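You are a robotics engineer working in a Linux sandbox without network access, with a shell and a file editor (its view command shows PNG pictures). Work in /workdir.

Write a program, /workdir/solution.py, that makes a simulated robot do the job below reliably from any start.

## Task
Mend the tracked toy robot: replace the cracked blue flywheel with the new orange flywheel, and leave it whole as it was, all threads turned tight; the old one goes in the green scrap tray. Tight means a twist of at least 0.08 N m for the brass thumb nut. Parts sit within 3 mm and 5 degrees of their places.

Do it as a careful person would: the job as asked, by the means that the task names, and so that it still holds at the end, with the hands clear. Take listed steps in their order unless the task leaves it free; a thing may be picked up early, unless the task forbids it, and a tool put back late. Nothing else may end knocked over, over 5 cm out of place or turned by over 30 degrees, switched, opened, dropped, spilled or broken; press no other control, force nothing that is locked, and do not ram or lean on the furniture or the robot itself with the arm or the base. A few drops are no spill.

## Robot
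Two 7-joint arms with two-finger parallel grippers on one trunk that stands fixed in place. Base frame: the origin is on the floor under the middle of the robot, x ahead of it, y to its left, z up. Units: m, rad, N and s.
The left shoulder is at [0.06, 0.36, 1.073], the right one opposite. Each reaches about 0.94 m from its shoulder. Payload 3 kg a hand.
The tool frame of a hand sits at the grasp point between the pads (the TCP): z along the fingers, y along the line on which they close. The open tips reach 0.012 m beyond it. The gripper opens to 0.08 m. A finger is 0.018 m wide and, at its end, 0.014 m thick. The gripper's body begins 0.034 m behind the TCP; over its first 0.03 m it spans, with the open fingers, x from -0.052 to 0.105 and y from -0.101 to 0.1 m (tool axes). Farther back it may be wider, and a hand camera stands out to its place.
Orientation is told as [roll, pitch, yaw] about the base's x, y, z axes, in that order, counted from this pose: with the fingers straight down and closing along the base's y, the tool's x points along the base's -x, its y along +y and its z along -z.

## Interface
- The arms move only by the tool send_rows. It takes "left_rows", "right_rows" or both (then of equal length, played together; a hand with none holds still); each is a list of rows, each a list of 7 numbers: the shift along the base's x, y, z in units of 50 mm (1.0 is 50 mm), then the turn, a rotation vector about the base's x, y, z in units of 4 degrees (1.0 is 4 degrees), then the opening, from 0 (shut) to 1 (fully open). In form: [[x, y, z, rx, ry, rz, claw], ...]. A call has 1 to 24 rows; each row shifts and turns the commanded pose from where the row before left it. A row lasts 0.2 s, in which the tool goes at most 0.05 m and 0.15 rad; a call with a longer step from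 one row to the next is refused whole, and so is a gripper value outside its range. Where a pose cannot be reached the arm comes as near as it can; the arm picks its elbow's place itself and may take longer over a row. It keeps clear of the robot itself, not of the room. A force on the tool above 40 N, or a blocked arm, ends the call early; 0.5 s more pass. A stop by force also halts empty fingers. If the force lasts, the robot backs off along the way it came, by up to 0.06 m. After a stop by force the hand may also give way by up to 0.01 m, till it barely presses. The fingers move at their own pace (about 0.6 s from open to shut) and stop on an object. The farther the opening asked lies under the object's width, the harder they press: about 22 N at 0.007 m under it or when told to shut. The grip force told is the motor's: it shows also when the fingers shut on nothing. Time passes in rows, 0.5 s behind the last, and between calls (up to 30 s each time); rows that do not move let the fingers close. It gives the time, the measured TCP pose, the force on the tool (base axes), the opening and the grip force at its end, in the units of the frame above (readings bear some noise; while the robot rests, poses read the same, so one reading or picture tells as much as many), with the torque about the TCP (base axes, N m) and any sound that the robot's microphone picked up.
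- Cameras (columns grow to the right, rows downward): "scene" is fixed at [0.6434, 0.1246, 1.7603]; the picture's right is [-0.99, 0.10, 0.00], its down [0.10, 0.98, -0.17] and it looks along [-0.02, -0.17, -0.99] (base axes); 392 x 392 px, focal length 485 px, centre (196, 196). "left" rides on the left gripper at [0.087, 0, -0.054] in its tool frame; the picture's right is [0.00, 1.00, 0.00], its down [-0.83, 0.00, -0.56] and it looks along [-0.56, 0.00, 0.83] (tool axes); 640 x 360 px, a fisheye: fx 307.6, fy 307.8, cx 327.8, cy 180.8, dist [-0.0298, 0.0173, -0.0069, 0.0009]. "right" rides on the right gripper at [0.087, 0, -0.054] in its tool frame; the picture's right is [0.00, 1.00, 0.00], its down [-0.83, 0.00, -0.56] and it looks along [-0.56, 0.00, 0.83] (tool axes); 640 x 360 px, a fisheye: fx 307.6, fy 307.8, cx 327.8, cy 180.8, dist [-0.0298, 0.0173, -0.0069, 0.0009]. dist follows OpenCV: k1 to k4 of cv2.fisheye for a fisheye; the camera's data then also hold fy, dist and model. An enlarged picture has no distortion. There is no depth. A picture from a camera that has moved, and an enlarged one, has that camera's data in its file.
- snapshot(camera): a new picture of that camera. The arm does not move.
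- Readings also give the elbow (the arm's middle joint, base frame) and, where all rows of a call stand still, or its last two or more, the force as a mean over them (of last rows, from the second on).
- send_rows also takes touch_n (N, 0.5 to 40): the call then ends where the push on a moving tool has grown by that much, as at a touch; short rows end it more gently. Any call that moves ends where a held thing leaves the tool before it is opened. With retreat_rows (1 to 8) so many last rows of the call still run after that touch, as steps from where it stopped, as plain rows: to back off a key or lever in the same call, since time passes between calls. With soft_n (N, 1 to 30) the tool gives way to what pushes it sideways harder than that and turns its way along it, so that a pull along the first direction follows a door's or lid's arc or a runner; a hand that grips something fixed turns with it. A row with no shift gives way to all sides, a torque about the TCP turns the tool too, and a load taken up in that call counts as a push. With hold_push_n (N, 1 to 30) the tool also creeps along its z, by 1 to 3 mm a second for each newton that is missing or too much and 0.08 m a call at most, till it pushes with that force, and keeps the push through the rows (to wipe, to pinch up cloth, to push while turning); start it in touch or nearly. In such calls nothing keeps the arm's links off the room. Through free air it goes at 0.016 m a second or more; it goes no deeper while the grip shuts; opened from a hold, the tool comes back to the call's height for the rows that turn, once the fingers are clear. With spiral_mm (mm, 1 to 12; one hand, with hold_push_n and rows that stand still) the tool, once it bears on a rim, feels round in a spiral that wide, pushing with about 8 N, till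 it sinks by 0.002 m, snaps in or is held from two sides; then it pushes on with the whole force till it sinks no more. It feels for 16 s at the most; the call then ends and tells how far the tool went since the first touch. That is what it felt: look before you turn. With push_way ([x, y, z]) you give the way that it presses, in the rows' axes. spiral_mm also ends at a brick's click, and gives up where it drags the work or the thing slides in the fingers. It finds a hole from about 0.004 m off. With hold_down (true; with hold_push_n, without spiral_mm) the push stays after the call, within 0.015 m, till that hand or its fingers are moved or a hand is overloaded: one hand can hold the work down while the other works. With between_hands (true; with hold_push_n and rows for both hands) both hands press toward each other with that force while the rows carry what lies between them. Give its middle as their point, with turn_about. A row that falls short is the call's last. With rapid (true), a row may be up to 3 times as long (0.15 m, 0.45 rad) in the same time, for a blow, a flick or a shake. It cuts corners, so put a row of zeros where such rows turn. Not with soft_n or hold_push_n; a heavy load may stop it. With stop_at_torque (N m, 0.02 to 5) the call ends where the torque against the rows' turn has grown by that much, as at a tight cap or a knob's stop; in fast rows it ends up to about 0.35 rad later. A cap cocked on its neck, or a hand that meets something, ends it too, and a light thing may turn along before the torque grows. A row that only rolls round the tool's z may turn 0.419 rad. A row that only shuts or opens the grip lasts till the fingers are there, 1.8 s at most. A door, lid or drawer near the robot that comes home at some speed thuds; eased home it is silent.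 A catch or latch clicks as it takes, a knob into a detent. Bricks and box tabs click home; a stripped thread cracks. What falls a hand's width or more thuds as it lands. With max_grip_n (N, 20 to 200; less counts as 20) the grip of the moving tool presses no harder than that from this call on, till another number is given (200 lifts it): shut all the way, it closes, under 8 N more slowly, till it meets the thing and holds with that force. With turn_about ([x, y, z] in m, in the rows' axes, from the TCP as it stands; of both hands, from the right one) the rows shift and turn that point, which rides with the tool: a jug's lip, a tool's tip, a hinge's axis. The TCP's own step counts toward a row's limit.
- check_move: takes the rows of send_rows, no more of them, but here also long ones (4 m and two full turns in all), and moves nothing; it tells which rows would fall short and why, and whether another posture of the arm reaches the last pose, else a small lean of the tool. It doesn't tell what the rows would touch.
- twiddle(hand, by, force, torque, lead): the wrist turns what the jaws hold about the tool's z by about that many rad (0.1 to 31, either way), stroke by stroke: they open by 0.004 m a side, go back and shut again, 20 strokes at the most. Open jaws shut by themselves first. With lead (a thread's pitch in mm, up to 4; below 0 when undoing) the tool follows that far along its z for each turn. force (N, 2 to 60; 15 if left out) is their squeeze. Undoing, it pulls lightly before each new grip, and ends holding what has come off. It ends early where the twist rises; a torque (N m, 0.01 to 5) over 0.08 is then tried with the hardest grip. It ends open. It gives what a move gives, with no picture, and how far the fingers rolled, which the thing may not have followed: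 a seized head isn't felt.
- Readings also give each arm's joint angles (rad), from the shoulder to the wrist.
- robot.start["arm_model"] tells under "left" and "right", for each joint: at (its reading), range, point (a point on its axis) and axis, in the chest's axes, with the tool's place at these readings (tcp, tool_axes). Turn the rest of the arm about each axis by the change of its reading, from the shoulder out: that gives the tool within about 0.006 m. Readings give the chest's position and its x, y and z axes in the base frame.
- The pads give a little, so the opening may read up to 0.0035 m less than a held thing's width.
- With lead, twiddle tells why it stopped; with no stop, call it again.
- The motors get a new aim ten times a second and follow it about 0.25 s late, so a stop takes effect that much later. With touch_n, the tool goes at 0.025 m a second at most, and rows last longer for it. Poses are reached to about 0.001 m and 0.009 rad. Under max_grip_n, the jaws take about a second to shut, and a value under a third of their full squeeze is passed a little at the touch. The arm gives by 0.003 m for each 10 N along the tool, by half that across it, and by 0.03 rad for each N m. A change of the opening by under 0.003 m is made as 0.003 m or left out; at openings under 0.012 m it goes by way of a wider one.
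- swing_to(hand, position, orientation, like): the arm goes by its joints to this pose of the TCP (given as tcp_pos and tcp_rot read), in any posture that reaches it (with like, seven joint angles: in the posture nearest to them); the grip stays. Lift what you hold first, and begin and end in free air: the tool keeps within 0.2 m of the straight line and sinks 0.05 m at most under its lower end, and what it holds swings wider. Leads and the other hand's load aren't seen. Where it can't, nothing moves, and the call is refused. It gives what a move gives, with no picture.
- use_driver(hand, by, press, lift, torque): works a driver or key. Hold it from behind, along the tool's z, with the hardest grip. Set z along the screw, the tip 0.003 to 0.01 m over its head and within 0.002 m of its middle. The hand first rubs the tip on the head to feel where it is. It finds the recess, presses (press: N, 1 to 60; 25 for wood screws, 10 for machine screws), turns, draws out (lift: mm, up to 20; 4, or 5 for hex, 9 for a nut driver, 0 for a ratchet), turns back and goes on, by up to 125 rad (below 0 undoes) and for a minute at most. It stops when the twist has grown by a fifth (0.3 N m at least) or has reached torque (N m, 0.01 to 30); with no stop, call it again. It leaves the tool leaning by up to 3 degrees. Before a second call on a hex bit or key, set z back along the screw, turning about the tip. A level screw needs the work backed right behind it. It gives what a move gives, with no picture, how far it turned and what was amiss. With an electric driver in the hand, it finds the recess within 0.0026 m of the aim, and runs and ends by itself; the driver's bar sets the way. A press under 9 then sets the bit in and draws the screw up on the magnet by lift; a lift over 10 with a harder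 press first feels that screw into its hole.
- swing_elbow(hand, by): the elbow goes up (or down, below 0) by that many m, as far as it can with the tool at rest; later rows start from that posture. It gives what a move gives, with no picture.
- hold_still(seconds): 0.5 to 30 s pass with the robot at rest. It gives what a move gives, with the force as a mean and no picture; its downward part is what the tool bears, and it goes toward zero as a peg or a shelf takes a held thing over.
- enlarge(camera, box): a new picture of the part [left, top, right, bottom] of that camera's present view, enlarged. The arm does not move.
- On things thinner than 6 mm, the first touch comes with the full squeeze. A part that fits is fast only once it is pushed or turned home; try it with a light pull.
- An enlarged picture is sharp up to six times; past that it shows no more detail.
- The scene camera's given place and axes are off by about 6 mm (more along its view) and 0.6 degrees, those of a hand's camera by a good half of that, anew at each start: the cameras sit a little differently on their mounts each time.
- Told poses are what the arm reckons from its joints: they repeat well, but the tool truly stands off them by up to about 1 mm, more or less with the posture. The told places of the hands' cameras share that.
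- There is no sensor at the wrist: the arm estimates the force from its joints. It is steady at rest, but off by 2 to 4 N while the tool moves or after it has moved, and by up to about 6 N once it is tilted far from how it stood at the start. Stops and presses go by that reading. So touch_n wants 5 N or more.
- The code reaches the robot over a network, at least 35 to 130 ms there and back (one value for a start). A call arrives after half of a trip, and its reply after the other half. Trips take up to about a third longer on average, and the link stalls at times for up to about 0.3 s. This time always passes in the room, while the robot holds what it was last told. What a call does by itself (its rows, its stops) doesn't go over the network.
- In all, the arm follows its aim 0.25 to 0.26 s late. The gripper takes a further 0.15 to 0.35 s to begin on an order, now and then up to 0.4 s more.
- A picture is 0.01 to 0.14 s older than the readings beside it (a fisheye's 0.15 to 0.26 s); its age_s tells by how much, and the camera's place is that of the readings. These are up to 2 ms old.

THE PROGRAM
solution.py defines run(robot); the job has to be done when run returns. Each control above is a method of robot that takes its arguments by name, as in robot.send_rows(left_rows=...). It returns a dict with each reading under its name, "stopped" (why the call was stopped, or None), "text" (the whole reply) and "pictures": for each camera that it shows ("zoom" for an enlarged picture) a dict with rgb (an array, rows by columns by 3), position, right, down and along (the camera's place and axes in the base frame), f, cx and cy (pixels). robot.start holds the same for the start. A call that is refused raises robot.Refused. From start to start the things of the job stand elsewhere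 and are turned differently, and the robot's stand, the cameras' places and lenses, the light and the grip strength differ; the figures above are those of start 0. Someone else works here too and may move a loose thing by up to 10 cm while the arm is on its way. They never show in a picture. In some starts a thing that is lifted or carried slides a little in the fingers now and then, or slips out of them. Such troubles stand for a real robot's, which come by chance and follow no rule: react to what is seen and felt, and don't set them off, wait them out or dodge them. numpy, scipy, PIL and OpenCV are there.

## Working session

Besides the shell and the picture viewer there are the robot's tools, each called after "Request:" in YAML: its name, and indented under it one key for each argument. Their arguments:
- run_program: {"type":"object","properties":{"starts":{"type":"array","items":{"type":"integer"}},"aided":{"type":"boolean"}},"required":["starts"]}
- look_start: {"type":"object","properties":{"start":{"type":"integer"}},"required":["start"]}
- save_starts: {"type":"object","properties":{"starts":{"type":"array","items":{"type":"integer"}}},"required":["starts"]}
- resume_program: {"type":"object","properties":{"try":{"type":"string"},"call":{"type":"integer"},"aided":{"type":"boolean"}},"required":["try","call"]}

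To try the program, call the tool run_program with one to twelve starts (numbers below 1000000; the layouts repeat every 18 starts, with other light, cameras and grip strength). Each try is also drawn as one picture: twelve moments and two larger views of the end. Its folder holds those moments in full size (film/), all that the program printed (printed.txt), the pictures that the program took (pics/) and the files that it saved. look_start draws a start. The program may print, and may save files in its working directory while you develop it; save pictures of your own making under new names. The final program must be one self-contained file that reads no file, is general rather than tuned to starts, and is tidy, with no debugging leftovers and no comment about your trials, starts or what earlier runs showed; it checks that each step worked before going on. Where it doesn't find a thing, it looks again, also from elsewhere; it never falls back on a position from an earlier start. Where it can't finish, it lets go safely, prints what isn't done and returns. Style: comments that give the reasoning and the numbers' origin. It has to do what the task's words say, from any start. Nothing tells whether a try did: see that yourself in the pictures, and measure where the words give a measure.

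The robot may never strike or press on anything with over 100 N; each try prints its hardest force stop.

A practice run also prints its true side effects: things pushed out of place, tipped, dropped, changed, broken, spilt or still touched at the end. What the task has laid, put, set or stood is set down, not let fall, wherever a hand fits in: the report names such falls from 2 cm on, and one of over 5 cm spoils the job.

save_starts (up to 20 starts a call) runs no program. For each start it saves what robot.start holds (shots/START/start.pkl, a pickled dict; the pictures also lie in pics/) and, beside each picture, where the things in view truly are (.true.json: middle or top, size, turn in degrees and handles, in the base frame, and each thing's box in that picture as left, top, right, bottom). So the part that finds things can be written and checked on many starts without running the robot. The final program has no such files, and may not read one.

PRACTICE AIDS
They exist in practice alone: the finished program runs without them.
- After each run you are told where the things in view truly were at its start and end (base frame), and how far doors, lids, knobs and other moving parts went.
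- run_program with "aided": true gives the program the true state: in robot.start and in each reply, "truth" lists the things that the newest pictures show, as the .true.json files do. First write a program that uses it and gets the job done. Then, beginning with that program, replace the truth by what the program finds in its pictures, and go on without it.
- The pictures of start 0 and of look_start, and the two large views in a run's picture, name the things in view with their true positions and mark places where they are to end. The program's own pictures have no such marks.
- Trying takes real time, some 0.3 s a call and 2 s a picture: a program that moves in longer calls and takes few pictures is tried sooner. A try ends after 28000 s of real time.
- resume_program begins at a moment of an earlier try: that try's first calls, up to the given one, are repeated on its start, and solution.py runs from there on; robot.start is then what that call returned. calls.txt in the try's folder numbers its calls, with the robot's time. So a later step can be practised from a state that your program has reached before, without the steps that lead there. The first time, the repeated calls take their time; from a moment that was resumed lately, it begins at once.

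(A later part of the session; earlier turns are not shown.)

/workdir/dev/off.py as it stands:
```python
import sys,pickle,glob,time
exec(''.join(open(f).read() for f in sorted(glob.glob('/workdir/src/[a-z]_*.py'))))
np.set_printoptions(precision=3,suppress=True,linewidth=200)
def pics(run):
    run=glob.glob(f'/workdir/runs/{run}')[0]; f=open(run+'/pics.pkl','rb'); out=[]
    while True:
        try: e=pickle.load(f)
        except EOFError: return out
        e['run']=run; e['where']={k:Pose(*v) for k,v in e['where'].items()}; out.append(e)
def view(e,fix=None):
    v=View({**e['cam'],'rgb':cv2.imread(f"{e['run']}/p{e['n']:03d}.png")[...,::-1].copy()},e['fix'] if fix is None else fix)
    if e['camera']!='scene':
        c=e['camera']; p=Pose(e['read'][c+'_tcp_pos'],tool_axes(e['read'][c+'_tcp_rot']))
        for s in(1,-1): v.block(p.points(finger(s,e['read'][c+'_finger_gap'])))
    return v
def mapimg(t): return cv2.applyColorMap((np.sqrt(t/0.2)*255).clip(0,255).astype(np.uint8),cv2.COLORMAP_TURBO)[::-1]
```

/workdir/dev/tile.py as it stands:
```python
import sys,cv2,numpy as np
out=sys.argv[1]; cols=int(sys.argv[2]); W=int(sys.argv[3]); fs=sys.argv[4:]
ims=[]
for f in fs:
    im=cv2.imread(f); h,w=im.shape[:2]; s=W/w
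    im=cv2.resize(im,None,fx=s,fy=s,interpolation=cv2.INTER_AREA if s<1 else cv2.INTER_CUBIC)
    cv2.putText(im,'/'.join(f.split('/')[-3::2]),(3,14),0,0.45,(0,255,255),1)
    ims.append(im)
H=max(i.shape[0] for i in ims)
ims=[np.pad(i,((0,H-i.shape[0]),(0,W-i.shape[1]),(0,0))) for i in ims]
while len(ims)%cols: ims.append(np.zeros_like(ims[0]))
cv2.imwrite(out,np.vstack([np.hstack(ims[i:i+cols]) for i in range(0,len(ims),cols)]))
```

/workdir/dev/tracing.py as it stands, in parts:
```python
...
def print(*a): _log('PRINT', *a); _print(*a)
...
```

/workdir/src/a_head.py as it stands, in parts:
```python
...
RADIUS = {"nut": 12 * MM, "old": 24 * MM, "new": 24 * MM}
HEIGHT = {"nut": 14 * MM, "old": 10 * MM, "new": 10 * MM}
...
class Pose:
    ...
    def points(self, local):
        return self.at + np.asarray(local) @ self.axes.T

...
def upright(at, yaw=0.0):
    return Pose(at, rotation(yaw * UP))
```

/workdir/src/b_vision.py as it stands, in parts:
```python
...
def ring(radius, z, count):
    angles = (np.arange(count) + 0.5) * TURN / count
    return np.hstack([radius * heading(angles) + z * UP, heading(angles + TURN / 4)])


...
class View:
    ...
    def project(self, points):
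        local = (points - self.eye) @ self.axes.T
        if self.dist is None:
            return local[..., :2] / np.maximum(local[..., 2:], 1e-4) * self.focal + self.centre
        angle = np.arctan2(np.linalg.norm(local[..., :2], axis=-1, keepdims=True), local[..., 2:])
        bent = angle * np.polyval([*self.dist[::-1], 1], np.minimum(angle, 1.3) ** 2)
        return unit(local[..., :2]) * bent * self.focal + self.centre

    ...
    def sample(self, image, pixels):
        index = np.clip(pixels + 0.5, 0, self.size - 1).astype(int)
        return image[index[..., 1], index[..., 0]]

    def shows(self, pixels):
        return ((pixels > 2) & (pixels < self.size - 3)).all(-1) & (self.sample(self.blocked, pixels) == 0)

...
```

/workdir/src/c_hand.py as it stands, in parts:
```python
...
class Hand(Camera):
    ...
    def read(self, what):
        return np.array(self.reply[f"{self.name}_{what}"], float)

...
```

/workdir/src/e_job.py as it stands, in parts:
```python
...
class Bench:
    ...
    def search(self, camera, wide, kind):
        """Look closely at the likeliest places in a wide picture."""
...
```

Request:
run_program:
  starts: [31,32,33,34,35,36,37,38,39]

```text
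start 31: the program ran to its end; ended at 431 s after 289 calls; force stops 0; side effects: none; picture: runs/034_start31/film.png
truly, at the start (base frame, m): tracked toy robot middle [0.653, -0.03, 0.833], turned -180.0 degrees; orange flywheel middle [0.772, 0.182, 0.805], turned -95.0 degrees; brass thumb nut middle [0.658, -0.03, 0.863], turned -180.0 degrees; cracked blue flywheel middle [0.657, -0.03, 0.851], turned -180.0 degrees; green scrap tray top [0.69, -0.23, 0.804], turned -87.0 degrees; green scrap tray middle [0.69, -0.23, 0.813], turned -87.0 degrees; blue armour brick middle [0.89, 0.275, 0.842], turned 10.0 degrees; white flipper toy robot rear wheels middle [0.894, 0.275, 0.811], turned to -0.0 degrees (shut 0.0, open 360.0); white flipper toy robot middle [0.931, 0.282, 0.819], turned 10.0 degrees; white flipper toy robot front wheels middle [0.938, 0.283, 0.811], turned to -0.0 degrees (shut 0.0, open 360.0); grey scoop of the white robot middle [0.947, 0.285, 0.824], turned to -0.0 degrees (shut 0.0, open 70.0); blue score dial middle [0.903, -0.268, 0.817], turned to 0.0 degrees (shut 0.0, open 200.0); trophy cup middle [0.885, -0.05, 0.853], turned -100.0 degrees
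truly, at the end (base frame, m): tracked toy robot middle [0.639, -0.035, 0.833], turned 172.0 degrees; orange flywheel middle [0.643, -0.036, 0.851], turned 173.0 degrees; brass thumb nut middle [0.644, -0.036, 0.863], turned -14.0 degrees; cracked blue flywheel middle [0.689, -0.23, 0.809], turned -171.0 degrees; green scrap tray top [0.69, -0.23, 0.804], turned -87.0 degrees
truly, parts that move: white flipper toy robot rear wheels turns from 0 (shut) to 360 (open) degrees: -0 at the start, -0 to -0 on the way, -0 at the end; white flipper toy robot front wheels turns from 0 (shut) to 360 (open) degrees: -0 at the start, -0 to -0 on the way, -0 at the end; grey scoop of the white robot turns from 0 (shut) to 70 (open) degrees: -0 at the start, -0 to -0 on the way, -0 at the end; blue score dial turns from 0 (shut) to 200 (open) degrees: 0 at the start, 0 to 0 on the way, 0 at the end; red score dial turns from 0 (shut) to 200 (open) degrees: 0 at the start, 0 to 0 on the way, 0 at the end; dial turns from 0 (shut) to 355 (open) degrees: 0 at the start, 0 to 0 on the way, 0 at the end; bell plunger slides from 0 (shut) to 6 (open) mm: -0 at the start, -0 to -0 on the way, -0 at the end
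The toy robot is mended.

start 32: the program ran to its end; ended at 368 s after 237 calls; force stops 0; side effects: none; picture: runs/034_start32/film.png
truly, at the start (base frame, m): tracked toy robot middle [0.751, 0.059, 0.833], turned -173.0 degrees; orange flywheel middle [0.771, 0.199, 0.805], turned 112.0 degrees; brass thumb nut middle [0.756, 0.059, 0.863], turned -173.0 degrees; cracked blue flywheel middle [0.756, 0.059, 0.851], turned -173.0 degrees; green scrap tray top [0.74, -0.08, 0.804], turned -87.0 degrees; green scrap tray middle [0.74, -0.08, 0.813], turned -87.0 degrees
truly, at the end (base frame, m): tracked toy robot middle [0.754, 0.059, 0.833], turned 178.0 degrees; orange flywheel middle [0.759, 0.059, 0.851], turned 179.0 degrees; brass thumb nut middle [0.759, 0.059, 0.863], turned -92.0 degrees; cracked blue flywheel middle [0.742, -0.077, 0.809], turned 116.0 degrees; green scrap tray top [0.74, -0.08, 0.804], turned -87.0 degrees
truly, parts that move: red score dial turns from 0 (shut) to 200 (open) degrees: 0 at the start, 0 to 0 on the way, 0 at the end; blue score dial turns from 0 (shut) to 200 (open) degrees: 0 at the start, 0 to 0 on the way, 0 at the end; white flipper toy robot rear wheels turns from 0 (shut) to 360 (open) degrees: -0 at the start, -0 to -0 on the way, -0 at the end; grey scoop of the white robot turns from 0 (shut) to 70 (open) degrees: -0 at the start, -0 to -0 on the way, -0 at the end; white flipper toy robot front wheels turns from 0 (shut) to 360 (open) degrees: -0 at the start, -0 to -0 on the way, -0 at the end
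The toy robot is mended.

start 33: the program ran to its end; ended at 426 s after 286 calls; force stops 0; side effects: none; picture: runs/034_start33/film.png
truly, at the start (base frame, m): tracked toy robot middle [0.745, 0.02, 0.833], turned -80.0 degrees; orange flywheel middle [0.722, 0.163, 0.805], turned 115.0 degrees; brass thumb nut middle [0.744, 0.024, 0.863], turned -80.0 degrees; cracked blue flywheel middle [0.744, 0.024, 0.851], turned -80.0 degrees; green scrap tray top [0.79, -0.13, 0.804], turned -87.0 degrees; green scrap tray middle [0.79, -0.13, 0.813], turned -87.0 degrees
truly, at the end (base frame, m): tracked toy robot middle [0.746, 0.022, 0.833], turned -90.0 degrees; orange flywheel middle [0.746, 0.026, 0.851], turned 91.0 degrees; brass thumb nut middle [0.746, 0.026, 0.863], turned 2.0 degrees; cracked blue flywheel middle [0.792, -0.13, 0.809], turned -101.0 degrees; green scrap tray top [0.79, -0.13, 0.804], turned -87.0 degrees
truly, parts that move: red score dial turns from 0 (shut) to 200 (open) degrees: 0 at the start, 0 to 0 on the way, 0 at the end; blue score dial turns from 0 (shut) to 200 (open) degrees: 0 at the start, 0 to 0 on the way, 0 at the end; white flipper toy robot rear wheels turns from 0 (shut) to 360 (open) degrees: -0 at the start, -0 to -0 on the way, -0 at the end; white flipper toy robot front wheels turns from 0 (shut) to 360 (open) degrees: -0 at the start, -0 to -0 on the way, -0 at the end; grey scoop of the white robot turns from 0 (shut) to 70 (open) degrees: -0 at the start, -0 to -0 on the way, -0 at the end
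Trying to lay the old wheel in the tray: the tray stands otherwise than was planned for.
The toy robot is mended.

start 34: the program ran to its end; ended at 267 s after 187 calls; force stops 0; side effects: none; picture: runs/034_start34/film.png
truly, at the start (base frame, m): tracked toy robot middle [0.554, 0.069, 0.833], turned -120.0 degrees; orange flywheel middle [0.687, 0.14, 0.805], turned -83.0 degrees; brass thumb nut middle [0.557, 0.073, 0.863], turned -120.0 degrees; cracked blue flywheel middle [0.557, 0.073, 0.851], turned -120.0 degrees; green scrap tray top [0.59, -0.08, 0.804], turned -87.0 degrees; green scrap tray middle [0.59, -0.08, 0.813], turned -87.0 degrees; trophy cup middle [0.785, 0.1, 0.853], turned -100.0 degrees; blue score dial middle [0.803, -0.118, 0.817], turned to 0.0 degrees (shut 0.0, open 200.0); red score dial middle [0.803, -0.027, 0.817], turned to 0.0 degrees (shut 0.0, open 200.0)
truly, at the end (base frame, m): tracked toy robot middle [0.552, 0.07, 0.833], turned -119.0 degrees; orange flywheel middle [0.687, 0.14, 0.805], turned -83.0 degrees; brass thumb nut middle [0.626, 0.02, 0.807], turned 14.0 degrees; cracked blue flywheel middle [0.554, 0.073, 0.851], turned -119.0 degrees; green scrap tray top [0.59, -0.08, 0.804], turned -87.0 degrees
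truly, parts that move: blue score dial turns from 0 (shut) to 200 (open) degrees: 0 at the start, 0 to 0 on the way, 0 at the end; red score dial turns from 0 (shut) to 200 (open) degrees: 0 at the start, 0 to 0 on the way, 0 at the end; white flipper toy robot rear wheels turns from 0 (shut) to 360 (open) degrees: -0 at the start, -0 to -0 on the way, -0 at the end
Trying to lay the old wheel in the tray: the blue flywheel is not where it was.
Trying to lay the old wheel in the tray: the blue flywheel is not where it was.
Trying to lay the old wheel in the tray: the blue flywheel is not where it was.
Trying to lay the old wheel in the tray: the blue flywheel is not where it was.
Trying to lay the old wheel in the tray: the blue flywheel is not where it was.
Trying to lay the old wheel in the tray: the blue flywheel is not where it was.
Trying to lay the old wheel in the tray: the blue flywheel is not where it was.
Trying to lay the old wheel in the tray: the blue flywheel is not where it was.
Not done: could not lay the old wheel in the tray, nor do what comes after it.

start 35: the program ran to its end; ended at 563 s after 358 calls; force stops 0; side effects: none; picture: runs/034_start35/film.png
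truly, at the start (base frame, m): tracked toy robot middle [0.724, 0.013, 0.833], turned -88.0 degrees; orange flywheel middle [0.873, 0.07, 0.805], turned -4.0 degrees; brass thumb nut middle [0.724, 0.017, 0.863], turned -88.0 degrees; cracked blue flywheel middle [0.724, 0.017, 0.851], turned -88.0 degrees; green scrap tray top [0.79, -0.13, 0.804], turned -87.0 degrees
truly, at the end (base frame, m): tracked toy robot middle [0.728, 0.015, 0.833], turned -84.0 degrees; orange flywheel middle [0.727, 0.02, 0.851], turned -84.0 degrees; brass thumb nut middle [0.727, 0.02, 0.863], turned 113.0 degrees; cracked blue flywheel middle [0.789, -0.13, 0.809], turned -98.0 degrees; green scrap tray top [0.79, -0.13, 0.804], turned -87.0 degrees
truly, parts that move: red score dial turns from 0 (shut) to 200 (open) degrees: 0 at the start, 0 to 0 on the way, 0 at the end; blue score dial turns from 0 (shut) to 200 (open) degrees: 0 at the start, 0 to 0 on the way, 0 at the end; white flipper toy robot rear wheels turns from 0 (shut) to 360 (open) degrees: -0 at the start, -0 to -0 on the way, -0 at the end; white flipper toy robot front wheels turns from 0 (shut) to 360 (open) degrees: -0 at the start, -0 to -0 on the way, -0 at the end; grey scoop of the white robot turns from 0 (shut) to 70 (open) degrees: -0 at the start, -0 to -0 on the way, -0 at the end
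Trying to take off the nut: the left hand was stopped on its way.
Trying to lay the thumb nut level again: the thumb nut lies otherwise than was planned for.
Trying to lay the thumb nut level again: the thumb nut lies otherwise than was planned for.
Trying to lay the thumb nut level again: the thumb nut lies otherwise than was planned for.
Trying to lay the thumb nut level again: the thumb nut lies otherwise than was planned for.
Trying to lay the thumb nut level again: the thumb nut lies otherwise than was planned for.
The toy robot is mended.

start 36: the program ran to its end; ended at 564 s after 373 calls; force stops 0; side effects: none; picture: runs/034_start36/film.png
truly, at the start (base frame, m): tracked toy robot middle [0.819, -0.135, 0.833], turned -117.0 degrees; orange flywheel middle [0.726, 0.2, 0.805], turned 54.0 degrees; brass thumb nut middle [0.821, -0.131, 0.863], turned -117.0 degrees; cracked blue flywheel middle [0.821, -0.131, 0.851], turned -117.0 degrees; green scrap tray top [0.693, -0.004, 0.804], turned 94.0 degrees; green scrap tray middle [0.693, -0.004, 0.813], turned 94.0 degrees
truly, at the end (base frame, m): tracked toy robot middle [0.814, -0.134, 0.833], turned -124.0 degrees; orange flywheel middle [0.816, -0.13, 0.851], turned 56.0 degrees; brass thumb nut middle [0.816, -0.13, 0.863], turned 50.0 degrees; cracked blue flywheel middle [0.692, -0.004, 0.809], turned -108.0 degrees; green scrap tray top [0.693, -0.004, 0.804], turned 94.0 degrees
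truly, parts that move: red score dial turns from 0 (shut) to 200 (open) degrees: 0 at the start, 0 to 0 on the way, 0 at the end; blue score dial turns from 0 (shut) to 200 (open) degrees: 0 at the start, 0 to 0 on the way, 0 at the end; white flipper toy robot rear wheels turns from 0 (shut) to 360 (open) degrees: -0 at the start, -0 to -0 on the way, -0 at the end; grey scoop of the white robot turns from 0 (shut) to 70 (open) degrees: -0 at the start, -0 to -0 on the way, -0 at the end; white flipper toy robot front wheels turns from 0 (shut) to 360 (open) degrees: -0 at the start, -0 to -0 on the way, -0 at the end
Trying to lay the old wheel in the tray: the tray stands otherwise than was planned for.
The toy robot is mended.

start 37: the program ran to its end; ended at 383 s after 262 calls; force stops 0; side effects: none; picture: runs/034_start37/film.png
truly, at the start (base frame, m): tracked toy robot middle [0.612, 0.015, 0.833], turned -93.0 degrees; orange flywheel middle [0.708, 0.218, 0.805], turned -86.0 degrees; brass thumb nut middle [0.612, 0.019, 0.863], turned -93.0 degrees; cracked blue flywheel middle [0.612, 0.019, 0.851], turned -93.0 degrees; green scrap tray top [0.69, -0.13, 0.804], turned -87.0 degrees; green scrap tray middle [0.69, -0.13, 0.813], turned -87.0 degrees; blue score dial middle [0.903, -0.169, 0.817], turned to 0.0 degrees (shut 0.0, open 200.0); red score dial middle [0.903, -0.077, 0.817], turned to 0.0 degrees (shut 0.0, open 200.0); trophy cup middle [0.885, 0.05, 0.853], turned -100.0 degrees; blue armour brick middle [0.891, 0.375, 0.842], turned 10.0 degrees
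truly, at the end (base frame, m): tracked toy robot middle [0.613, 0.013, 0.833], turned -93.0 degrees; orange flywheel middle [0.614, 0.018, 0.851], turned -93.0 degrees; brass thumb nut middle [0.614, 0.018, 0.863], turned 62.0 degrees; cracked blue flywheel middle [0.689, -0.13, 0.809], turned -81.0 degrees; green scrap tray top [0.69, -0.13, 0.804], turned -87.0 degrees
truly, parts that move: blue score dial turns from 0 (shut) to 200 (open) degrees: 0 at the start, 0 to 0 on the way, 0 at the end; red score dial turns from 0 (shut) to 200 (open) degrees: 0 at the start, 0 to 0 on the way, 0 at the end; white flipper toy robot rear wheels turns from 0 (shut) to 360 (open) degrees: -0 at the start, -0 to -0 on the way, -0 at the end; white flipper toy robot front wheels turns from 0 (shut) to 360 (open) degrees: -0 at the start, -0 to -0 on the way, -0 at the end; grey scoop of the white robot turns from 0 (shut) to 70 (open) degrees: -0 at the start, -0 to -0 on the way, -0 at the end
Trying to put on the new wheel: the orange flywheel is not where it was.
The toy robot is mended.

start 38: the program ran to its end; ended at 318 s after 222 calls; force stops 0; side effects: none; picture: runs/034_start38/film.png
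truly, at the start (base frame, m): tracked toy robot middle [0.537, 0.091, 0.833], turned -145.0 degrees; orange flywheel middle [0.513, 0.21, 0.805], turned 144.0 degrees; brass thumb nut middle [0.54, 0.093, 0.863], turned -145.0 degrees; cracked blue flywheel middle [0.54, 0.093, 0.851], turned -145.0 degrees; green scrap tray top [0.59, -0.08, 0.804], turned -87.0 degrees; green scrap tray middle [0.59, -0.08, 0.813], turned -87.0 degrees; blue score dial middle [0.803, -0.119, 0.817], turned to 0.0 degrees (shut 0.0, open 200.0); blue armour brick middle [0.791, 0.425, 0.842], turned 10.0 degrees; white flipper toy robot rear wheels middle [0.794, 0.425, 0.811], turned to -0.0 degrees (shut 0.0, open 360.0); red score dial middle [0.803, -0.027, 0.817], turned to 0.0 degrees (shut 0.0, open 200.0); white flipper toy robot middle [0.831, 0.432, 0.819], turned 10.0 degrees; grey scoop of the white robot middle [0.848, 0.435, 0.824], turned to -0.0 degrees (shut 0.0, open 70.0); white flipper toy robot front wheels middle [0.838, 0.433, 0.811], turned to -0.0 degrees (shut 0.0, open 360.0); trophy cup middle [0.785, 0.1, 0.853], turned -100.0 degrees
truly, at the end (base frame, m): tracked toy robot middle [0.549, 0.097, 0.833], turned 6.0 degrees; orange flywheel middle [0.513, 0.21, 0.805], turned 144.0 degrees; brass thumb nut middle [0.544, 0.096, 0.869], turned 174.0 degrees; cracked blue flywheel middle [0.544, 0.096, 0.851], turned 2.0 degrees; green scrap tray top [0.59, -0.08, 0.804], turned -87.0 degrees
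truly, parts that move: blue score dial turns from 0 (shut) to 200 (open) degrees: 0 at the start, 0 to 0 on the way, 0 at the end; white flipper toy robot rear wheels turns from 0 (shut) to 360 (open) degrees: -0 at the start, -0 to -0 on the way, -0 at the end; red score dial turns from 0 (shut) to 200 (open) degrees: 0 at the start, 0 to 0 on the way, 0 at the end; grey scoop of the white robot turns from 0 (shut) to 70 (open) degrees: -0 at the start, -0 to -0 on the way, -0 at the end; white flipper toy robot front wheels turns from 0 (shut) to 360 (open) degrees: -0 at the start, -0 to -0 on the way, -0 at the end
Trying to take off the nut: the thumb nut could not be lifted.
Trying to take off the nut: the nut is not free of the thread yet.
Trying to take off the nut: the nut is not on the wheel as it was.
Trying to take off the nut: the nut is not free of the thread yet.
Trying to take off the nut: the toy's heading cannot be made out.
Trying to take off the nut: the nut is not free of the thread yet.
Trying to take off the nut: the nut is not on the wheel as it was.
Trying to take off the nut: the nut is not on the wheel as it was.
Not done: could not take off the nut, nor do what comes after it.

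start 39: the program ran to its end; ended at 575 s after 380 calls; force stops 0; side effects: none; picture: runs/034_start39/film.png
truly, at the start (base frame, m): tracked toy robot middle [0.718, -0.019, 0.833], turned -178.0 degrees; orange flywheel middle [0.62, 0.113, 0.805], turned 143.0 degrees; brass thumb nut middle [0.722, -0.018, 0.863], turned -178.0 degrees; cracked blue flywheel middle [0.722, -0.019, 0.851], turned -178.0 degrees; green scrap tray top [0.639, -0.153, 0.804], turned 60.0 degrees; green scrap tray middle [0.639, -0.153, 0.813], turned 60.0 degrees; blue armour brick middle [0.841, 0.275, 0.842], turned 10.0 degrees; white flipper toy robot rear wheels middle [0.844, 0.275, 0.811], turned to -0.0 degrees (shut 0.0, open 360.0); white flipper toy robot middle [0.881, 0.282, 0.819], turned 10.0 degrees; grey scoop of the white robot middle [0.898, 0.285, 0.824], turned to -0.0 degrees (shut 0.0, open 70.0); white flipper toy robot front wheels middle [0.888, 0.283, 0.811], turned to -0.0 degrees (shut 0.0, open 360.0); trophy cup middle [0.835, -0.05, 0.853], turned -100.0 degrees; red score dial middle [0.853, -0.177, 0.817], turned to 0.0 degrees (shut 0.0, open 200.0); blue score dial middle [0.853, -0.269, 0.817], turned to 0.0 degrees (shut 0.0, open 200.0)
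truly, at the end (base frame, m): tracked toy robot middle [0.713, -0.021, 0.833], turned 174.0 degrees; orange flywheel middle [0.718, -0.022, 0.851], turned 175.0 degrees; brass thumb nut middle [0.718, -0.022, 0.863], turned -9.0 degrees; cracked blue flywheel middle [0.639, -0.152, 0.809], turned -161.0 degrees; green scrap tray top [0.639, -0.153, 0.804], turned 60.0 degrees
truly, parts that move: white flipper toy robot rear wheels turns from 0 (shut) to 360 (open) degrees: -0 at the start, -0 to -0 on the way, -0 at the end; grey scoop of the white robot turns from 0 (shut) to 70 (open) degrees: -0 at the start, -0 to -0 on the way, -0 at the end; white flipper toy robot front wheels turns from 0 (shut) to 360 (open) degrees: -0 at the start, -0 to -0 on the way, -0 at the end; red score dial turns from 0 (shut) to 200 (open) degrees: 0 at the start, 0 to 0 on the way, 0 at the end; blue score dial turns from 0 (shut) to 200 (open) degrees: 0 at the start, 0 to 0 on the way, 0 at the end; dial turns from 0 (shut) to 355 (open) degrees: 0 at the start, 0 to 0 on the way, 0 at the end; bell plunger slides from 0 (shut) to 6 (open) mm: -0 at the start, -0 to -0 on the way, -0 at the end
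The toy robot is mended.
```

```bash
cd /workdir; sed -n '/scrap_old/,$p' runs/034_start34/trace.txt | grep -v "find \|fit_flat\| -> <" | cut -c1-170 | head -30; echo; sed -n '/remove_nut/,$p' runs/034_start38/trace.txt | grep -v "find \| -> <\|stroke\|tray" | cut -c1-230 | sed -n '18,75p'
```

```text
 174.3 scrap_old
 174.3   take old [Place([0.591, -0.08, 0.815])]
 174.3     choose_grip old [Place([0.591, -0.08, 0.815])] -> Grip(left lean 0.00 yaw -2.18 w 0.048)
 174.3     close_on old Grip(left lean 0.00 yaw -2.18 w 0.048)
 179.8       fit pic40 wheel <[0.5544, 0.0731, 0.8569] yaw 60.5 tilt 0.1 s 0.84> off [-0.4, -0.2, 0.3]
 179.8 PRINT Trying to lay the old wheel in the tray: the blue flywheel is not where it was.
 179.8 back_off
 181.4 find_all
 185.6     fit pic44 nut <[0.6258, 0.0199, 0.8168] yaw -22.7 tilt 0.5 s 0.62> off [0.3, 0.1, 1.9]
 185.6     fit pic45 wheel <[0.5545, 0.073, 0.8568] yaw 61.1 tilt 0.5 s 0.88> off [-0.3, -0.2, 0.2]
 185.6     fit pic46 wheel <[0.6875, 0.1398, 0.8092] yaw -83.3 tilt 0.2 s 0.95> off [0.5, 0.3, -1.7]
 185.6   -> pic41
 185.6 STATE 117
 185.6 scrap_old
 185.6   take old [Place([0.591, -0.08, 0.815])]
 185.6     choose_grip old [Place([0.591, -0.08, 0.815])] -> Grip(left lean 0.00 yaw -2.25 w 0.048)
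 185.6     close_on old Grip(left lean 0.00 yaw -2.25 w 0.048)
 191.2       fit pic47 wheel <[0.5546, 0.0732, 0.8568] yaw 59.6 tilt 0.1 s 0.76> off [0.2, 0.2, -0.3]
 191.2 PRINT Trying to lay the old wheel in the tray: the blue flywheel is not where it was.
 191.2 back_off
 192.8 find_all
 197.2     fit pic51 nut <[0.6261, 0.0199, 0.8155] yaw -22.8 tilt 0.3 s 0.65> off [-0.1, -0.0, 0.6]
 197.2     fit pic52 wheel <[0.5545, 0.073, 0.8568] yaw 61.0 tilt 0.5 s 0.88> off [0.0, 0.0, -0.3]
 197.2     fit pic53 wheel <[0.6874, 0.1398, 0.8093] yaw -83.3 tilt 0.2 s 0.95> off [0.4, 0.3, -1.6]
 197.2   -> pic48
 197.2 STATE 127
 197.2 scrap_old
 197.2   take old [Place([0.591, -0.08, 0.815])]
 197.2     choose_grip old [Place([0.591, -0.08, 0.815])] -> Grip(left lean 0.00 yaw -2.25 w 0.048)
 197.2     close_on old Grip(left lean 0.00 yaw -2.25 w 0.048)

  72.9     fit pic30 nut <[0.5393, 0.0941, 0.871] yaw -4.7 tilt 0.1 s 0.86> off [0.2, 0.4, 0.1]
  72.9     fit pic30 wheel <[0.5395, 0.0939, 0.8565] yaw 37.4 tilt 0.2 s 0.79> off [0.1, 0.0, 0.1]
  72.9     nut_rise -> 0.0001
  72.9     fit_flat pic31 toy <[0.5395, 0.0939, 0.8672] yaw -145.0 tilt 0.0 s 0.92> off [0.2, -0.2, -0.3]
  72.9     FIRM moved True dragged -0.2
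  77.9     fit pic32 nut <[0.5395, 0.0939, 0.871] yaw -12.4 tilt 0.1 s 0.85> off [0.1, -0.2, -0.1]
  77.9     fit pic32 wheel <[0.5397, 0.0937, 0.8564] yaw 36.5 tilt 0.1 s 0.75> off [0.0, 0.0, -0.1]
  77.9     nut_rise -> 0.0001
  77.9     fit_flat pic33 toy <[0.5395, 0.0937, 0.8672] yaw -145.0 tilt 0.0 s 0.94> off [0.0, -0.1, -0.3]
  77.9     FIRM moved True dragged -0.0
  77.9   spin [-3.7574 0.9926] 2.2500
 102.7   fit pic34 nut <[0.5395, 0.0932, 0.8733] yaw -12.9 tilt 0.2 s 0.90> off [-0.0, -0.7, 0.1]
 102.7   fit pic34 wheel <[0.5395, 0.0931, 0.8564] yaw 34.6 tilt 0.2 s 0.86> off [-0.1, 0.1, 0.0]
 102.7   nut_rise -> 0.0025
 102.7   spin [-3.7574 0.9926] 2.2500
 129.0   fit pic35 nut <[0.5395, 0.0934, 0.8754] yaw -13.4 tilt 0.2 s 0.90> off [0.1, 0.2, -0.2]
 129.0   fit pic35 wheel <[0.5396, 0.0933, 0.8562] yaw 35.5 tilt 0.2 s 0.85> off [-0.0, 0.0, -0.2]
 129.0   nut_rise -> 0.0047
 129.0   spin [-3.7574 0.9926] 1.7501
 154.3   set_aside nut
 154.3     take nut [Place([0.598, 0.216, 0.814]) Place([0.613, 0.186, 0.814]) Place([0.583, 0.021, 0.814])]
 154.3       choose_grip nut [Place([0.598, 0.216, 0.814]) Place([0.613, 0.186, 0.814]) Place([0.583, 0.021, 0.814])] -> Grip(left lean 0.00 yaw -1.46 w 0.024)
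 154.3       close_on nut Grip(left lean 0.00 yaw -1.46 w 0.024)
 158.6         fit pic36 nut <[0.5397, 0.0936, 0.8766] yaw -13.4 tilt 0.1 s 0.93> off [0.1, 0.2, 0.1]
 162.0         fit pic37 nut <[0.5395, 0.0937, 0.8767] yaw -13.4 tilt 0.1 s 0.92> off [-0.1, 0.2, 0.1]
 163.4       try_lifting_nut left
 164.6         fit pic38 wheel <[0.5395, 0.0935, 0.8564] yaw 36.9 tilt 0.2 s 0.75> off [-0.0, -0.2, 0.2]
 166.4       STOP left stopped in row 4 (left hand): the held thing left the tool; the commanded p goal [ 0.5397  0.0936  0.8939  0.     -0.     -1.4562  0.    ] at [0.5392 0.0933 0.8928] F [-0.8  1.8  0.7] gap 0.0
 166.4 PRINT Trying to take off the nut: the thumb nut could not be lifted.
 166.4 back_off
 166.4   release left
 168.9 find_all
 173.6     fit_flat pic40 toy <[0.5393, 0.0938, 0.8675] yaw -144.6 tilt 0.0 s 0.96> off [-0.2, 0.1, -0.0]
 173.6     fit pic42 nut <[0.5358, 0.0948, 0.8855] yaw -15.8 tilt 0.7 s 0.68> off [-3.3, 1.1, -7.0]
 173.6     TUMBLED pic42 nut <[0.5386, 0.094, 0.8789] yaw -0.5 tilt 0.4 s 0.76> 0.8s
 173.6     fit pic43 wheel <[0.5393, 0.0934, 0.8565] yaw 35.9 tilt 0.4 s 0.85> off [-0.3, -0.3, 0.3]
 173.6     fit pic44 wheel <[0.5137, 0.2091, 0.8079] yaw -36.4 tilt 0.2 s 0.93> off [1.0, 0.0, -2.6]
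 173.6   -> pic39
 173.6 STATE 110
 173.6 remove_nut
 178.8   over_nut -> [-3.7572 0.9928]
 178.8   fit pic45 nut <[0.5395, 0.0939, 0.8769] yaw -0.2 tilt 0.1 s 0.90> off [-2.8, 1.0, 6.4]
 178.8   fit pic45 wheel <[0.5394, 0.0934, 0.8563] yaw 36.7 tilt 0.5 s 0.76> off [2.9, -0.9, -0.1]
 178.8   nut_rise -> 0.0061
 178.8   fit_flat pic46 toy <[0.5394, 0.0939, 0.8672] yaw -144.5 tilt 0.0 s 0.92> off [2.9, -0.8, -0.3]
 178.8   spin [-3.7572 0.9928] 0.5000
 187.5   set_aside nut
 187.5     take nut [Place([0.598, 0.216, 0.814]) Place([0.613, 0.186, 0.814]) Place([0.613, 0.201, 0.814])]
 187.5       choose_grip nut [Place([0.598, 0.216, 0.814]) Place([0.613, 0.186, 0.814]) Place([0.613, 0.201, 0.814])] -> Grip(left lean 0.00 yaw -1.49 w 0.024)
 187.5       close_on nut Grip(left lean 0.00 yaw -1.49 w 0.024)
 191.4         fit pic47 nut <[0.5415, 0.0953, 0.8769] yaw 2.8 tilt 0.1 s 0.92> off [2.0, 1.4, 0.4]
 194.8         fit pic48 nut <[0.5416, 0.0949, 0.8769] yaw 2.7 tilt 0.1 s 0.92> off [0.1, -0.4, -0.1]
 196.2       try_lifting_nut left
 197.4         fit pic49 wheel <[0.5405, 0.0954, 0.8593] yaw 5.1 tilt 0.3 s 0.86> off [-1.1, 1.0, 3.0]
 199.6 PRINT Trying to take off the nut: the nut is not free of the thread yet.
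 199.6 back_off
 201.0 STATE 128
 201.0 remove_nut
```

```bash
cd /workdir; sed -n '/ 201.0 remove_nut/,$p' runs/034_start38/trace.txt | grep -v "find \| -> <\|stroke\|tray\|STATE\|back_off\|choose_\|take \|set_aside\|-> pic" | cut -c1-130 | head -50; python3 dev/tile.py dev/t.png 4 320 runs/034_start34/p04{0,7}.png runs/034_start38/p0{38,45,47,49,50,53}.png
```

```text
 201.0 remove_nut
 202.4   over_nut -> [-3.7548 0.9952]
 202.4   fit pic50 nut <[0.541, 0.0955, 0.8769] yaw 2.4 tilt 0.1 s 0.89> off [-0.6, 0.6, 0.1]
 202.4   fit pic50 wheel <[0.5406, 0.0955, 0.8565] yaw 4.6 tilt 0.1 s 0.68> off [-0.4, 0.5, 0.1]
 202.4 find_all
 205.7     fit_flat pic52 toy <[0.5382, 0.097, 0.8675] yaw -169.1 tilt 0.0 s 0.46> off [0.1, 0.7, -0.0]
 205.7     fit_flat pic53 toy <[0.5378, 0.097, 0.8675] yaw -169.1 tilt 0.0 s 0.44> off [-8.2, -2.0, -0.0]
 205.7     fit_flat pic54 toy <[0.4604, 0.0839, 0.8675] yaw 5.6 tilt 0.0 s 0.33> off [4.4, -7.6, 0.0]
 205.7     fit_flat pic55 toy <[0.5054, 0.1576, 0.8675] yaw -85.0 tilt 0.0 s 0.34> off [7.4, 10.6, -0.0]
 205.7     fit_flat pic56 toy <[0.622, 0.1084, 0.8675] yaw -173.0 tilt 0.0 s 0.33> off [-3.5, 6.4, 0.0]
 214.9     fit_flat pic58 toy <[0.6403, 0.1077, 0.8675] yaw -173.2 tilt 0.0 s 0.29> off [5.8, 7.2, 0.0]
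 214.9     fit_flat pic59 toy <[0.541, 0.0953, 0.8675] yaw 7.2 tilt 0.0 s 0.94> off [1.0, 2.3, 0.0]
 222.5     fit pic61 nut <[0.5409, 0.0954, 0.877] yaw 2.3 tilt 0.1 s 0.73> off [-0.1, -0.1, 0.1]
 222.5     TUMBLED pic61 nut <[0.541, 0.0953, 0.8768] yaw 2.3 tilt 0.1 s 0.74> 0.8s
 222.5     fit pic62 wheel <[0.5404, 0.0955, 0.8567] yaw 3.8 tilt 0.5 s 0.87> off [-0.6, 0.5, 0.4]
 222.5     fit pic63 wheel <[0.5137, 0.2091, 0.808] yaw -36.4 tilt 0.2 s 0.93> off [1.0, 0.0, -2.5]
 222.5 remove_nut
 227.4   over_nut -> [-3.7534 0.9966]
 227.4   fit pic64 nut <[0.5412, 0.096, 0.8771] yaw 2.5 tilt 0.2 s 0.88> off [-2.6, 1.4, 6.6]
 227.4   fit pic64 wheel <[0.5407, 0.0959, 0.8566] yaw 4.7 tilt 0.1 s 0.71> off [2.8, -1.0, 0.1]
 227.4   nut_rise -> 0.0061
 227.4   fit_flat pic65 toy <[0.541, 0.0959, 0.8673] yaw 7.3 tilt 0.0 s 0.88> off [2.6, -0.8, -0.2]
 227.4   spin [-3.7534 0.9966] 0.5000
 236.3       close_on nut Grip(left lean 0.00 yaw -1.70 w 0.024)
 240.6         fit pic66 nut <[0.542, 0.0959, 0.8767] yaw 1.0 tilt 0.1 s 0.93> off [0.9, -0.1, 0.1]
 244.0         fit pic67 nut <[0.5422, 0.0957, 0.877] yaw 0.9 tilt 0.1 s 0.92> off [0.1, -0.3, 0.3]
 245.5       try_lifting_nut left
 246.6         fit pic68 wheel <[0.5428, 0.0952, 0.8592] yaw 3.2 tilt 0.2 s 0.81> off [1.1, -0.4, 2.7]
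 250.4 remove_nut
 252.2   over_nut -> [-3.7531 0.9969]
 252.2   fit pic69 nut <[0.5425, 0.0955, 0.8768] yaw 0.9 tilt 0.1 s 0.91> off [0.3, -0.2, -0.2]
 252.2   fit pic69 wheel <[0.5429, 0.0949, 0.8563] yaw -0.0 tilt 0.2 s 0.75> off [0.9, -0.4, -0.3]
 252.2   nut_rise -> 0.0060
 252.2   fit_flat pic70 toy <[0.5431, 0.0986, 0.8675] yaw 0.4 tilt 0.0 s 0.29> off [3.4, 2.4, -0.0]
 254.0   fit_flat pic71 toy <[0.5423, 0.1002, 0.8675] yaw -1.2 tilt 0.0 s 0.33> off [2.6, 4.1, -0.0]
 254.0 find_all
 256.9     fit_flat pic73 toy <[0.5451, 0.0957, 0.8675] yaw 2.4 tilt 0.0 s 0.45> off [5.4, -0.4, 0.0]
 256.9     fit_flat pic74 toy <[0.5422, 0.0954, 0.8675] yaw -174.8 tilt 0.0 s 0.92> off [-3.8, 2.4, -0.0]
 256.9     fit pic76 nut <[0.5429, 0.0952, 0.8755] yaw 0.8 tilt 0.3 s 0.71> off [0.4, -0.3, -1.2]
 256.9     TUMBLED pic76 nut <[0.5434, 0.095, 0.8743] yaw 0.9 tilt 0.3 s 0.71> 0.8s
 256.9     fit pic77 wheel <[0.5424, 0.095, 0.8573] yaw 1.5 tilt 0.4 s 0.85> off [-0.6, 0.0, 0.9]
 256.9     fit pic78 wheel <[0.5138, 0.2091, 0.8077] yaw -36.4 tilt 0.2 s 0.94> off [1.1, 0.0, -2.8]
 256.9 remove_nut
 264.1   over_nut -> [-3.7522 1.0478]
 264.1   fit pic79 nut <[0.543, 0.0961, 0.8775] yaw 0.9 tilt 0.1 s 0.88> off [-2.1, 1.5, 7.0]
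 264.1   fit pic79 wheel <[0.5434, 0.0956, 0.8571] yaw 2.4 tilt 0.1 s 0.70> off [2.9, -0.8, 0.6]
 264.1   nut_rise -> 0.0060
 264.1   fit_flat pic80 toy <[0.5424, 0.0956, 0.8674] yaw -174.9 tilt 0.0 s 0.89> off [2.4, -1.3, -0.1]
 264.1   spin [-3.7522 1.0478] 0.5030
 273.2       close_on nut Grip(left lean 0.00 yaw -1.47 w 0.024)
```

View /workdir/dev/t.png

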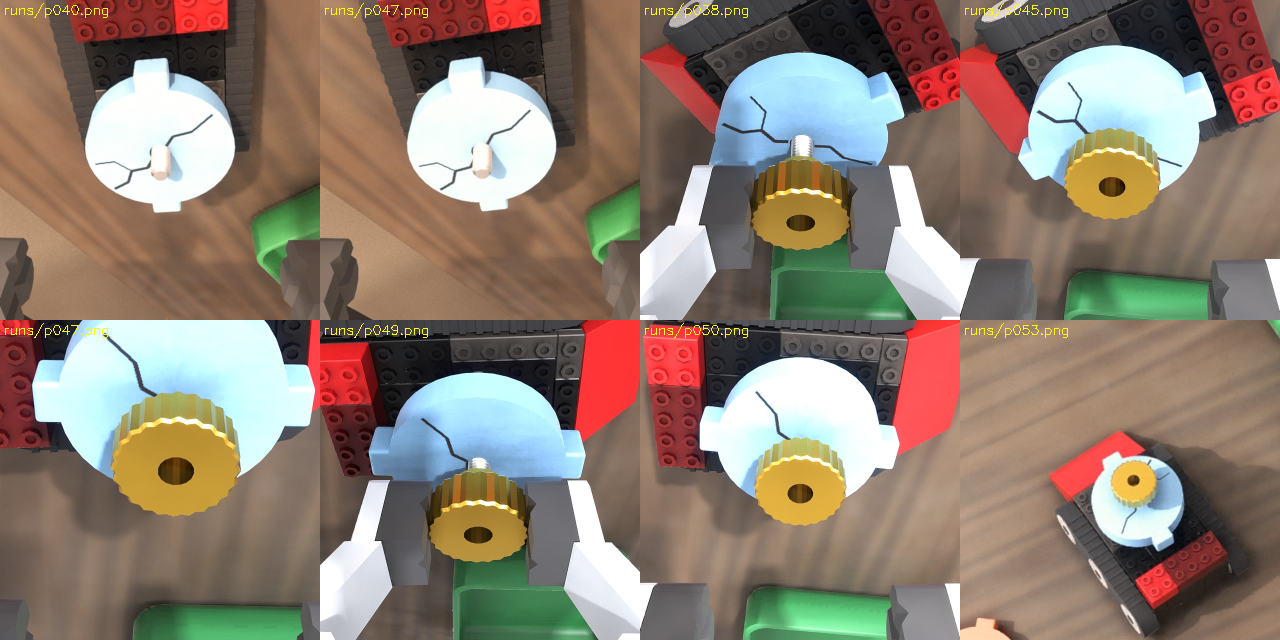

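```bash
cd /workdir; sed -n '/STOP.*left the tool/,/scrap_old/p' runs/034_start35/trace.txt | grep -v "find \| -> <\|stroke\|tray\|STATE\|back_off\|take \|set_aside\|-> pic" | cut -c1-150 | head -60; grep -h "tray <" runs/034_start3{3,6}/trace.txt | cut -c1-130
```

```text
 187.2       STOP left stopped in row 16 (left hand): the held thing left the tool; the commanded  goal [ 0.7942  0.15    0.8277  0.0028  0.005  -1.65
 187.2   release left
 190.0 find_all
 195.8     fit_flat pic41 toy <[0.7241, 0.0162, 0.8677] yaw -71.3 tilt 0.0 s 0.91> off [0.5, -0.5, -0.0]
 195.8     fit pic43 nut <[0.7818, 0.1471, 0.8284] yaw -14.6 tilt 0.4 s 0.10> off [-12.2, -2.6, 1.2]
 195.8     TUMBLED pic43 nut <[0.7812, 0.15, 0.8214] yaw 4.6 tilt 90.2 s 0.18> 0.9s
 195.8     fit pic44 nut <[0.783, 0.125, 0.8228] yaw 1.1 tilt 0.8 s 0.55> off [-1.5, -1.0, -12.9]
 195.8     TUMBLED pic44 nut <[0.7828, 0.1249, 0.8205] yaw 0.8 tilt 0.8 s 0.57> 0.9s
 195.8     fit pic45 wheel <[0.7238, 0.0157, 0.857] yaw -72.7 tilt 0.9 s 0.90> off [-0.0, -0.9, 0.4]
 195.8     fit pic46 wheel <[0.8734, 0.0695, 0.8124] yaw -4.6 tilt 2.5 s 0.87> off [0.1, 0.2, 1.7]
 195.8 scrap_old
  28.3       fit_flat pic tray <[0.788, -0.132, 0.8029] yaw 2.4 tilt 0.0 s 1.00> off [-1.0, -3.0, 0.3]
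 232.1     fit_flat pic tray <[0.7916, -0.1295, 0.8003] yaw 2.9 tilt 0.0 s 0.93> off [3.6, 2.5, -0.5]
 233.8     fit_flat pic tray <[0.7905, -0.1298, 0.8003] yaw 2.9 tilt 0.0 s 1.00> off [-1.1, -0.2, -0.0]
 424.7       fit_flat pic tray <[0.788, -0.1319, 0.8007] yaw 2.2 tilt 0.0 s 1.00> off [-2.5, -2.1, 0.4]
  27.7       fit_flat pic tray <[0.696, -0.0014, 0.8053] yaw 3.0 tilt 0.0 s 0.94> off [1.5, 4.6, 0.1]
 260.0     fit_flat pic tray <[0.693, -0.0043, 0.8004] yaw 4.0 tilt 0.0 s 1.00> off [-3.0, -2.9, -0.0]
 261.8     fit_flat pic tray <[0.6931, -0.0043, 0.8003] yaw 4.0 tilt 0.0 s 1.00> off [0.1, 0.1, -0.1]
 562.8       fit_flat pic tray <[0.6961, -0.0013, 0.8004] yaw 3.1 tilt 0.0 s 0.93> off [2.9, 2.9, 0.2]
```

```bash
cd /workdir; cat > dev/col.py <<'E'
exec(open('/workdir/dev/off.py').read())
import re,collections
D=collections.defaultdict(list)
for r in sorted(glob.glob('runs/029_*')+glob.glob('runs/034_*')+glob.glob('runs/024_*')):
    P={e['n']:e for e in pics(r[5:])}
    for l in open(r+'/trace.txt'):
        m=re.search(r'fit pic(\d+) (wheel|nut) <\[(.*?)\] yaw ([-\d.]+) tilt ([\d.]+) s ([\d.]+)>',l)
        if not m or float(m[6])<0.62 or float(m[5])>4: continue
        e=P[int(m[1])]; p=upright(eval(m[3]),np.radians(float(m[4]))); v=view(e)
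        kind='nut' if m[2]=='nut' else 'old'
        body = np.vstack([ring(share * RADIUS[kind], -drop * HEIGHT[kind], 24)[:, :3] for share, drop in ((0.08, 0), (0.7, 0), (0.9, 0), (0.97, 0.3), (0.97, 0.5))])
        px=v.project(p.points(body)); px=px[v.shows(px)]
        R,G,B=v.sample(v.rgb,px).astype(float).T+8; q=np.log(R/B)
        lo,hi=np.percentile(q,[15,85])
        if kind!='nut':
            w=e['where']; c=[k for k in ('old','new') if k in w and np.linalg.norm(w[k].at-p.at)<0.02]
            kind=c[0] if c else ('new' if hi>0.3 and lo>-0.05 else 'old')+'?'
        D[kind.strip('?'),'scene' if e['camera']=='scene' else 'hand'].append((round(lo,2),round(hi,2),round(float(np.median(q)),2),r[-2:],e['n']))
pickle.dump(dict(D),open('dev/col.pkl','wb'))
for k,v in sorted(D.items()):
    a=np.array([x[:3] for x in v]); print(k,len(v),'p15',np.percentile(a[:,0],[0,2,50,98,100]),'p85',np.percentile(a[:,1],[0,2,50,98,100]),'med',np.percentile(a[:,2],[0,2,50,98,100]))
E
python3 dev/col.py
```

```text
('new', 'hand') 501 p15 [-0.06  0.    0.82  1.28  1.36] p85 [0.39 0.7  2.29 3.27 3.39] med [0.18 0.31 1.16 1.56 1.65]
('new', 'scene') 68 p15 [0.09  0.164 0.425 0.73  0.8  ] p85 [0.62  0.747 1.25  2.137 2.37 ] med [0.27  0.314 0.5   0.81  0.83 ]
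('nut', 'hand') 712 p15 [-0.07   0.     1.01   1.318  1.39 ] p85 [0.72 1.3  1.97 2.89 3.09] med [0.07 0.24 1.2  1.44 1.51]
('nut', 'scene') 62 p15 [-0.21  -0.158  0.065  0.876  0.99 ] p85 [0.59  0.594 1.27  1.648 1.66 ] med [0.38  0.474 0.965 1.233 1.28 ]
('old', 'hand') 504 p15 [-0.9   -0.82  -0.38  -0.081 -0.03 ] p85 [-0.39  -0.27   0.855  1.419  1.47 ] med [-0.5  -0.43 -0.18 -0.    0.03]
('old', 'scene') 114 p15 [-1.17  -0.777 -0.37  -0.125 -0.09 ] p85 [-0.36  -0.327  0.05   1.259  1.3  ] med [-0.43  -0.372 -0.14  -0.008  0.   ]
```

```bash
cd /workdir; sed -n '/ 195.8 scrap_old/,$p' runs/034_start35/trace.txt | grep -v "find \| -> <\|stroke\|tray\|STATE\|back_off\|take \|set_aside\|-> pic\|wheel <\|toy <\|stud <" | sed 's/\[Place.*\]) *\]//' | cut -c1-130 | awk '/nut/ || /PRINT/' | head -48; grep -c . runs/034_start35/trace.txt; grep "FIRM\|spin\|nut_rise" runs/034_start35/trace.txt | head -16 | cut -c1-60
```

```text
 322.2 mount nut
 322.2     choose_grip nut  -> Grip(left lean 0.00 yaw -1.29 w 0.024)
 322.2     close_on nut Grip(left lean 0.00 yaw -1.29 w 0.024)
 325.0       fit pic78 nut <[0.7813, 0.1256, 0.8148] yaw 1.4 tilt 0.1 s 0.93> off [-0.7, 0.8, 0.1]
 328.7       fit pic79 nut <[0.7815, 0.1257, 0.8149] yaw 1.4 tilt 0.2 s 0.88> off [0.1, 0.1, 0.1]
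 328.7       TUMBLED pic79 nut <[0.7814, 0.1257, 0.8149] yaw 1.4 tilt 0.2 s 0.88> 1.9s
 333.4     fit pic80 nut <[0.7808, 0.1258, 0.823] yaw 1.1 tilt 0.2 s 0.92> off [-0.8, -0.1, -0.3]
 337.9   fit pic82 nut <[0.7221, 0.0175, 0.9037] yaw 1.1 tilt 0.3 s 0.93> off [-0.3, 0.2, -0.1]
 345.2   fit pic83 nut <[0.723, 0.016, 0.8771] yaw 0.9 tilt 0.1 s 0.96> off [0.4, -0.4, 0.2]
 350.0   fit pic84 nut <[0.7229, 0.0161, 0.8765] yaw 0.9 tilt 0.1 s 0.93> off [-0.1, 0.1, -0.6]
 352.2   over_nut -> [-3.7277 1.0223]
 352.2   fit pic85 nut <[0.7228, 0.0162, 0.8773] yaw 0.8 tilt 0.3 s 0.89> off [-0.1, 0.1, 0.8]
 352.2   nut_rise -> 0.0060
 379.2   fit pic86 nut <[0.7234, 0.0158, 0.8747] yaw 4.0 tilt 0.1 s 0.87> off [0.6, -0.3, -0.3]
 379.2   nut_rise -> 0.0037
 406.1   fit pic87 nut <[0.7248, 0.0157, 0.8727] yaw 4.8 tilt 0.1 s 0.90> off [1.4, -0.2, 0.2]
 406.1   nut_rise -> 0.0016
 422.8   fit pic88 nut <[0.7264, 0.0158, 0.8717] yaw 8.8 tilt 0.0 s 0.89> off [1.6, 0.1, 0.2]
 422.8   nut_rise -> 0.0003
 422.8   fit pic89 nut <[0.7265, 0.0159, 0.8713] yaw 8.8 tilt 0.1 s 0.89> off [0.1, 0.1, -0.4]
 422.8   nut_rise -> 0.0003
 429.1   fit pic91 nut <[0.7263, 0.0163, 0.8716] yaw 3.8 tilt 0.1 s 0.89> off [-0.2, 0.4, 0.3]
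 429.1   nut_rise -> 0.0002
 434.5   fit pic93 nut <[0.7262, 0.0162, 0.8717] yaw 4.0 tilt 0.2 s 0.88> off [-0.1, -0.1, 0.2]
 434.5   nut_rise -> 0.0002
 439.9   fit pic95 nut <[0.7263, 0.0162, 0.8713] yaw -3.2 tilt 0.2 s 0.86> off [0.1, -0.0, -0.4]
 439.9   nut_rise -> 0.0002
 445.1   fit pic97 nut <[0.7265, 0.0162, 0.8714] yaw -10.4 tilt 0.2 s 0.89> off [0.1, 0.0, 0.2]
 445.1   nut_rise -> 0.0001
 449.6   fit pic99 nut <[0.7266, 0.0162, 0.8712] yaw -17.9 tilt 0.1 s 0.87> off [0.1, -0.0, -0.0]
 449.6   nut_rise -> -0.0000
 454.9   fit pic101 nut <[0.7266, 0.0161, 0.8712] yaw -24.6 tilt 0.2 s 0.87> off [0.0, -0.1, -0.0]
 454.9   nut_rise -> -0.0000
 460.1   fit pic103 nut <[0.7272, 0.016, 0.8712] yaw -26.1 tilt 0.2 s 0.87> off [0.6, -0.1, 0.1]
 460.1   nut_rise -> -0.0001
 465.3   fit pic105 nut <[0.7265, 0.0176, 0.8713] yaw -27.0 tilt 0.1 s 0.87> off [-0.7, 1.6, 0.1]
 465.3   nut_rise -> -0.0001
 470.1   fit pic107 nut <[0.727, 0.0196, 0.8713] yaw -28.8 tilt 0.1 s 0.87> off [0.5, 2.0, 0.1]
 470.1   nut_rise -> -0.0001
 472.2   fit pic109 nut <[0.7267, 0.0198, 0.8709] yaw -28.8 tilt 0.2 s 0.92> off [-0.3, 0.2, -0.4]
 472.2   nut_rise -> 0.0000
 474.7   over_nut -> [-3.7210 1.0290]
 474.7   fit pic111 nut <[0.727, 0.0198, 0.8709] yaw -28.9 tilt 0.2 s 0.91> off [0.3, -0.0, 0.1]
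 474.7   nut_rise -> -0.0001
 480.3   fit pic113 nut <[0.7271, 0.0197, 0.8711] yaw -28.8 tilt 0.2 s 0.89> off [0.1, -0.0, 0.2]
 480.3   nut_rise -> 0.0000
 485.7       fit pic118 nut <[0.7268, 0.0192, 0.8695] yaw -29.3 tilt 0.5 s 0.65> off [-0.3, -0.5, -1.6]
 485.7       TUMBLED pic118 nut <[0.7256, 0.0183, 0.8631] yaw -0.7 tilt 14.4 s 0.70> 0.9s
484
  64.9   nut_rise -> 0.0000
  70.5     nut_rise -> -0.0000
  70.5     FIRM moved True dragged 9.8
  75.7     nut_rise -> 0.0000
  75.7     FIRM moved False dragged 3.8
  81.0     nut_rise -> 0.0001
  81.0     FIRM moved True dragged -0.1
  86.6     nut_rise -> 0.0002
  86.6     FIRM moved True dragged -0.2
  91.3     nut_rise -> 0.0002
  91.3     FIRM moved True dragged -0.7
  91.3   spin [-3.7265 1.0235] 2.2500
 116.9   nut_rise -> 0.0024
 116.9   spin [-3.7265 1.0235] 2.2500
 144.2   nut_rise -> 0.0047
 144.2   spin [-3.7265 1.0235] 1.8105
```

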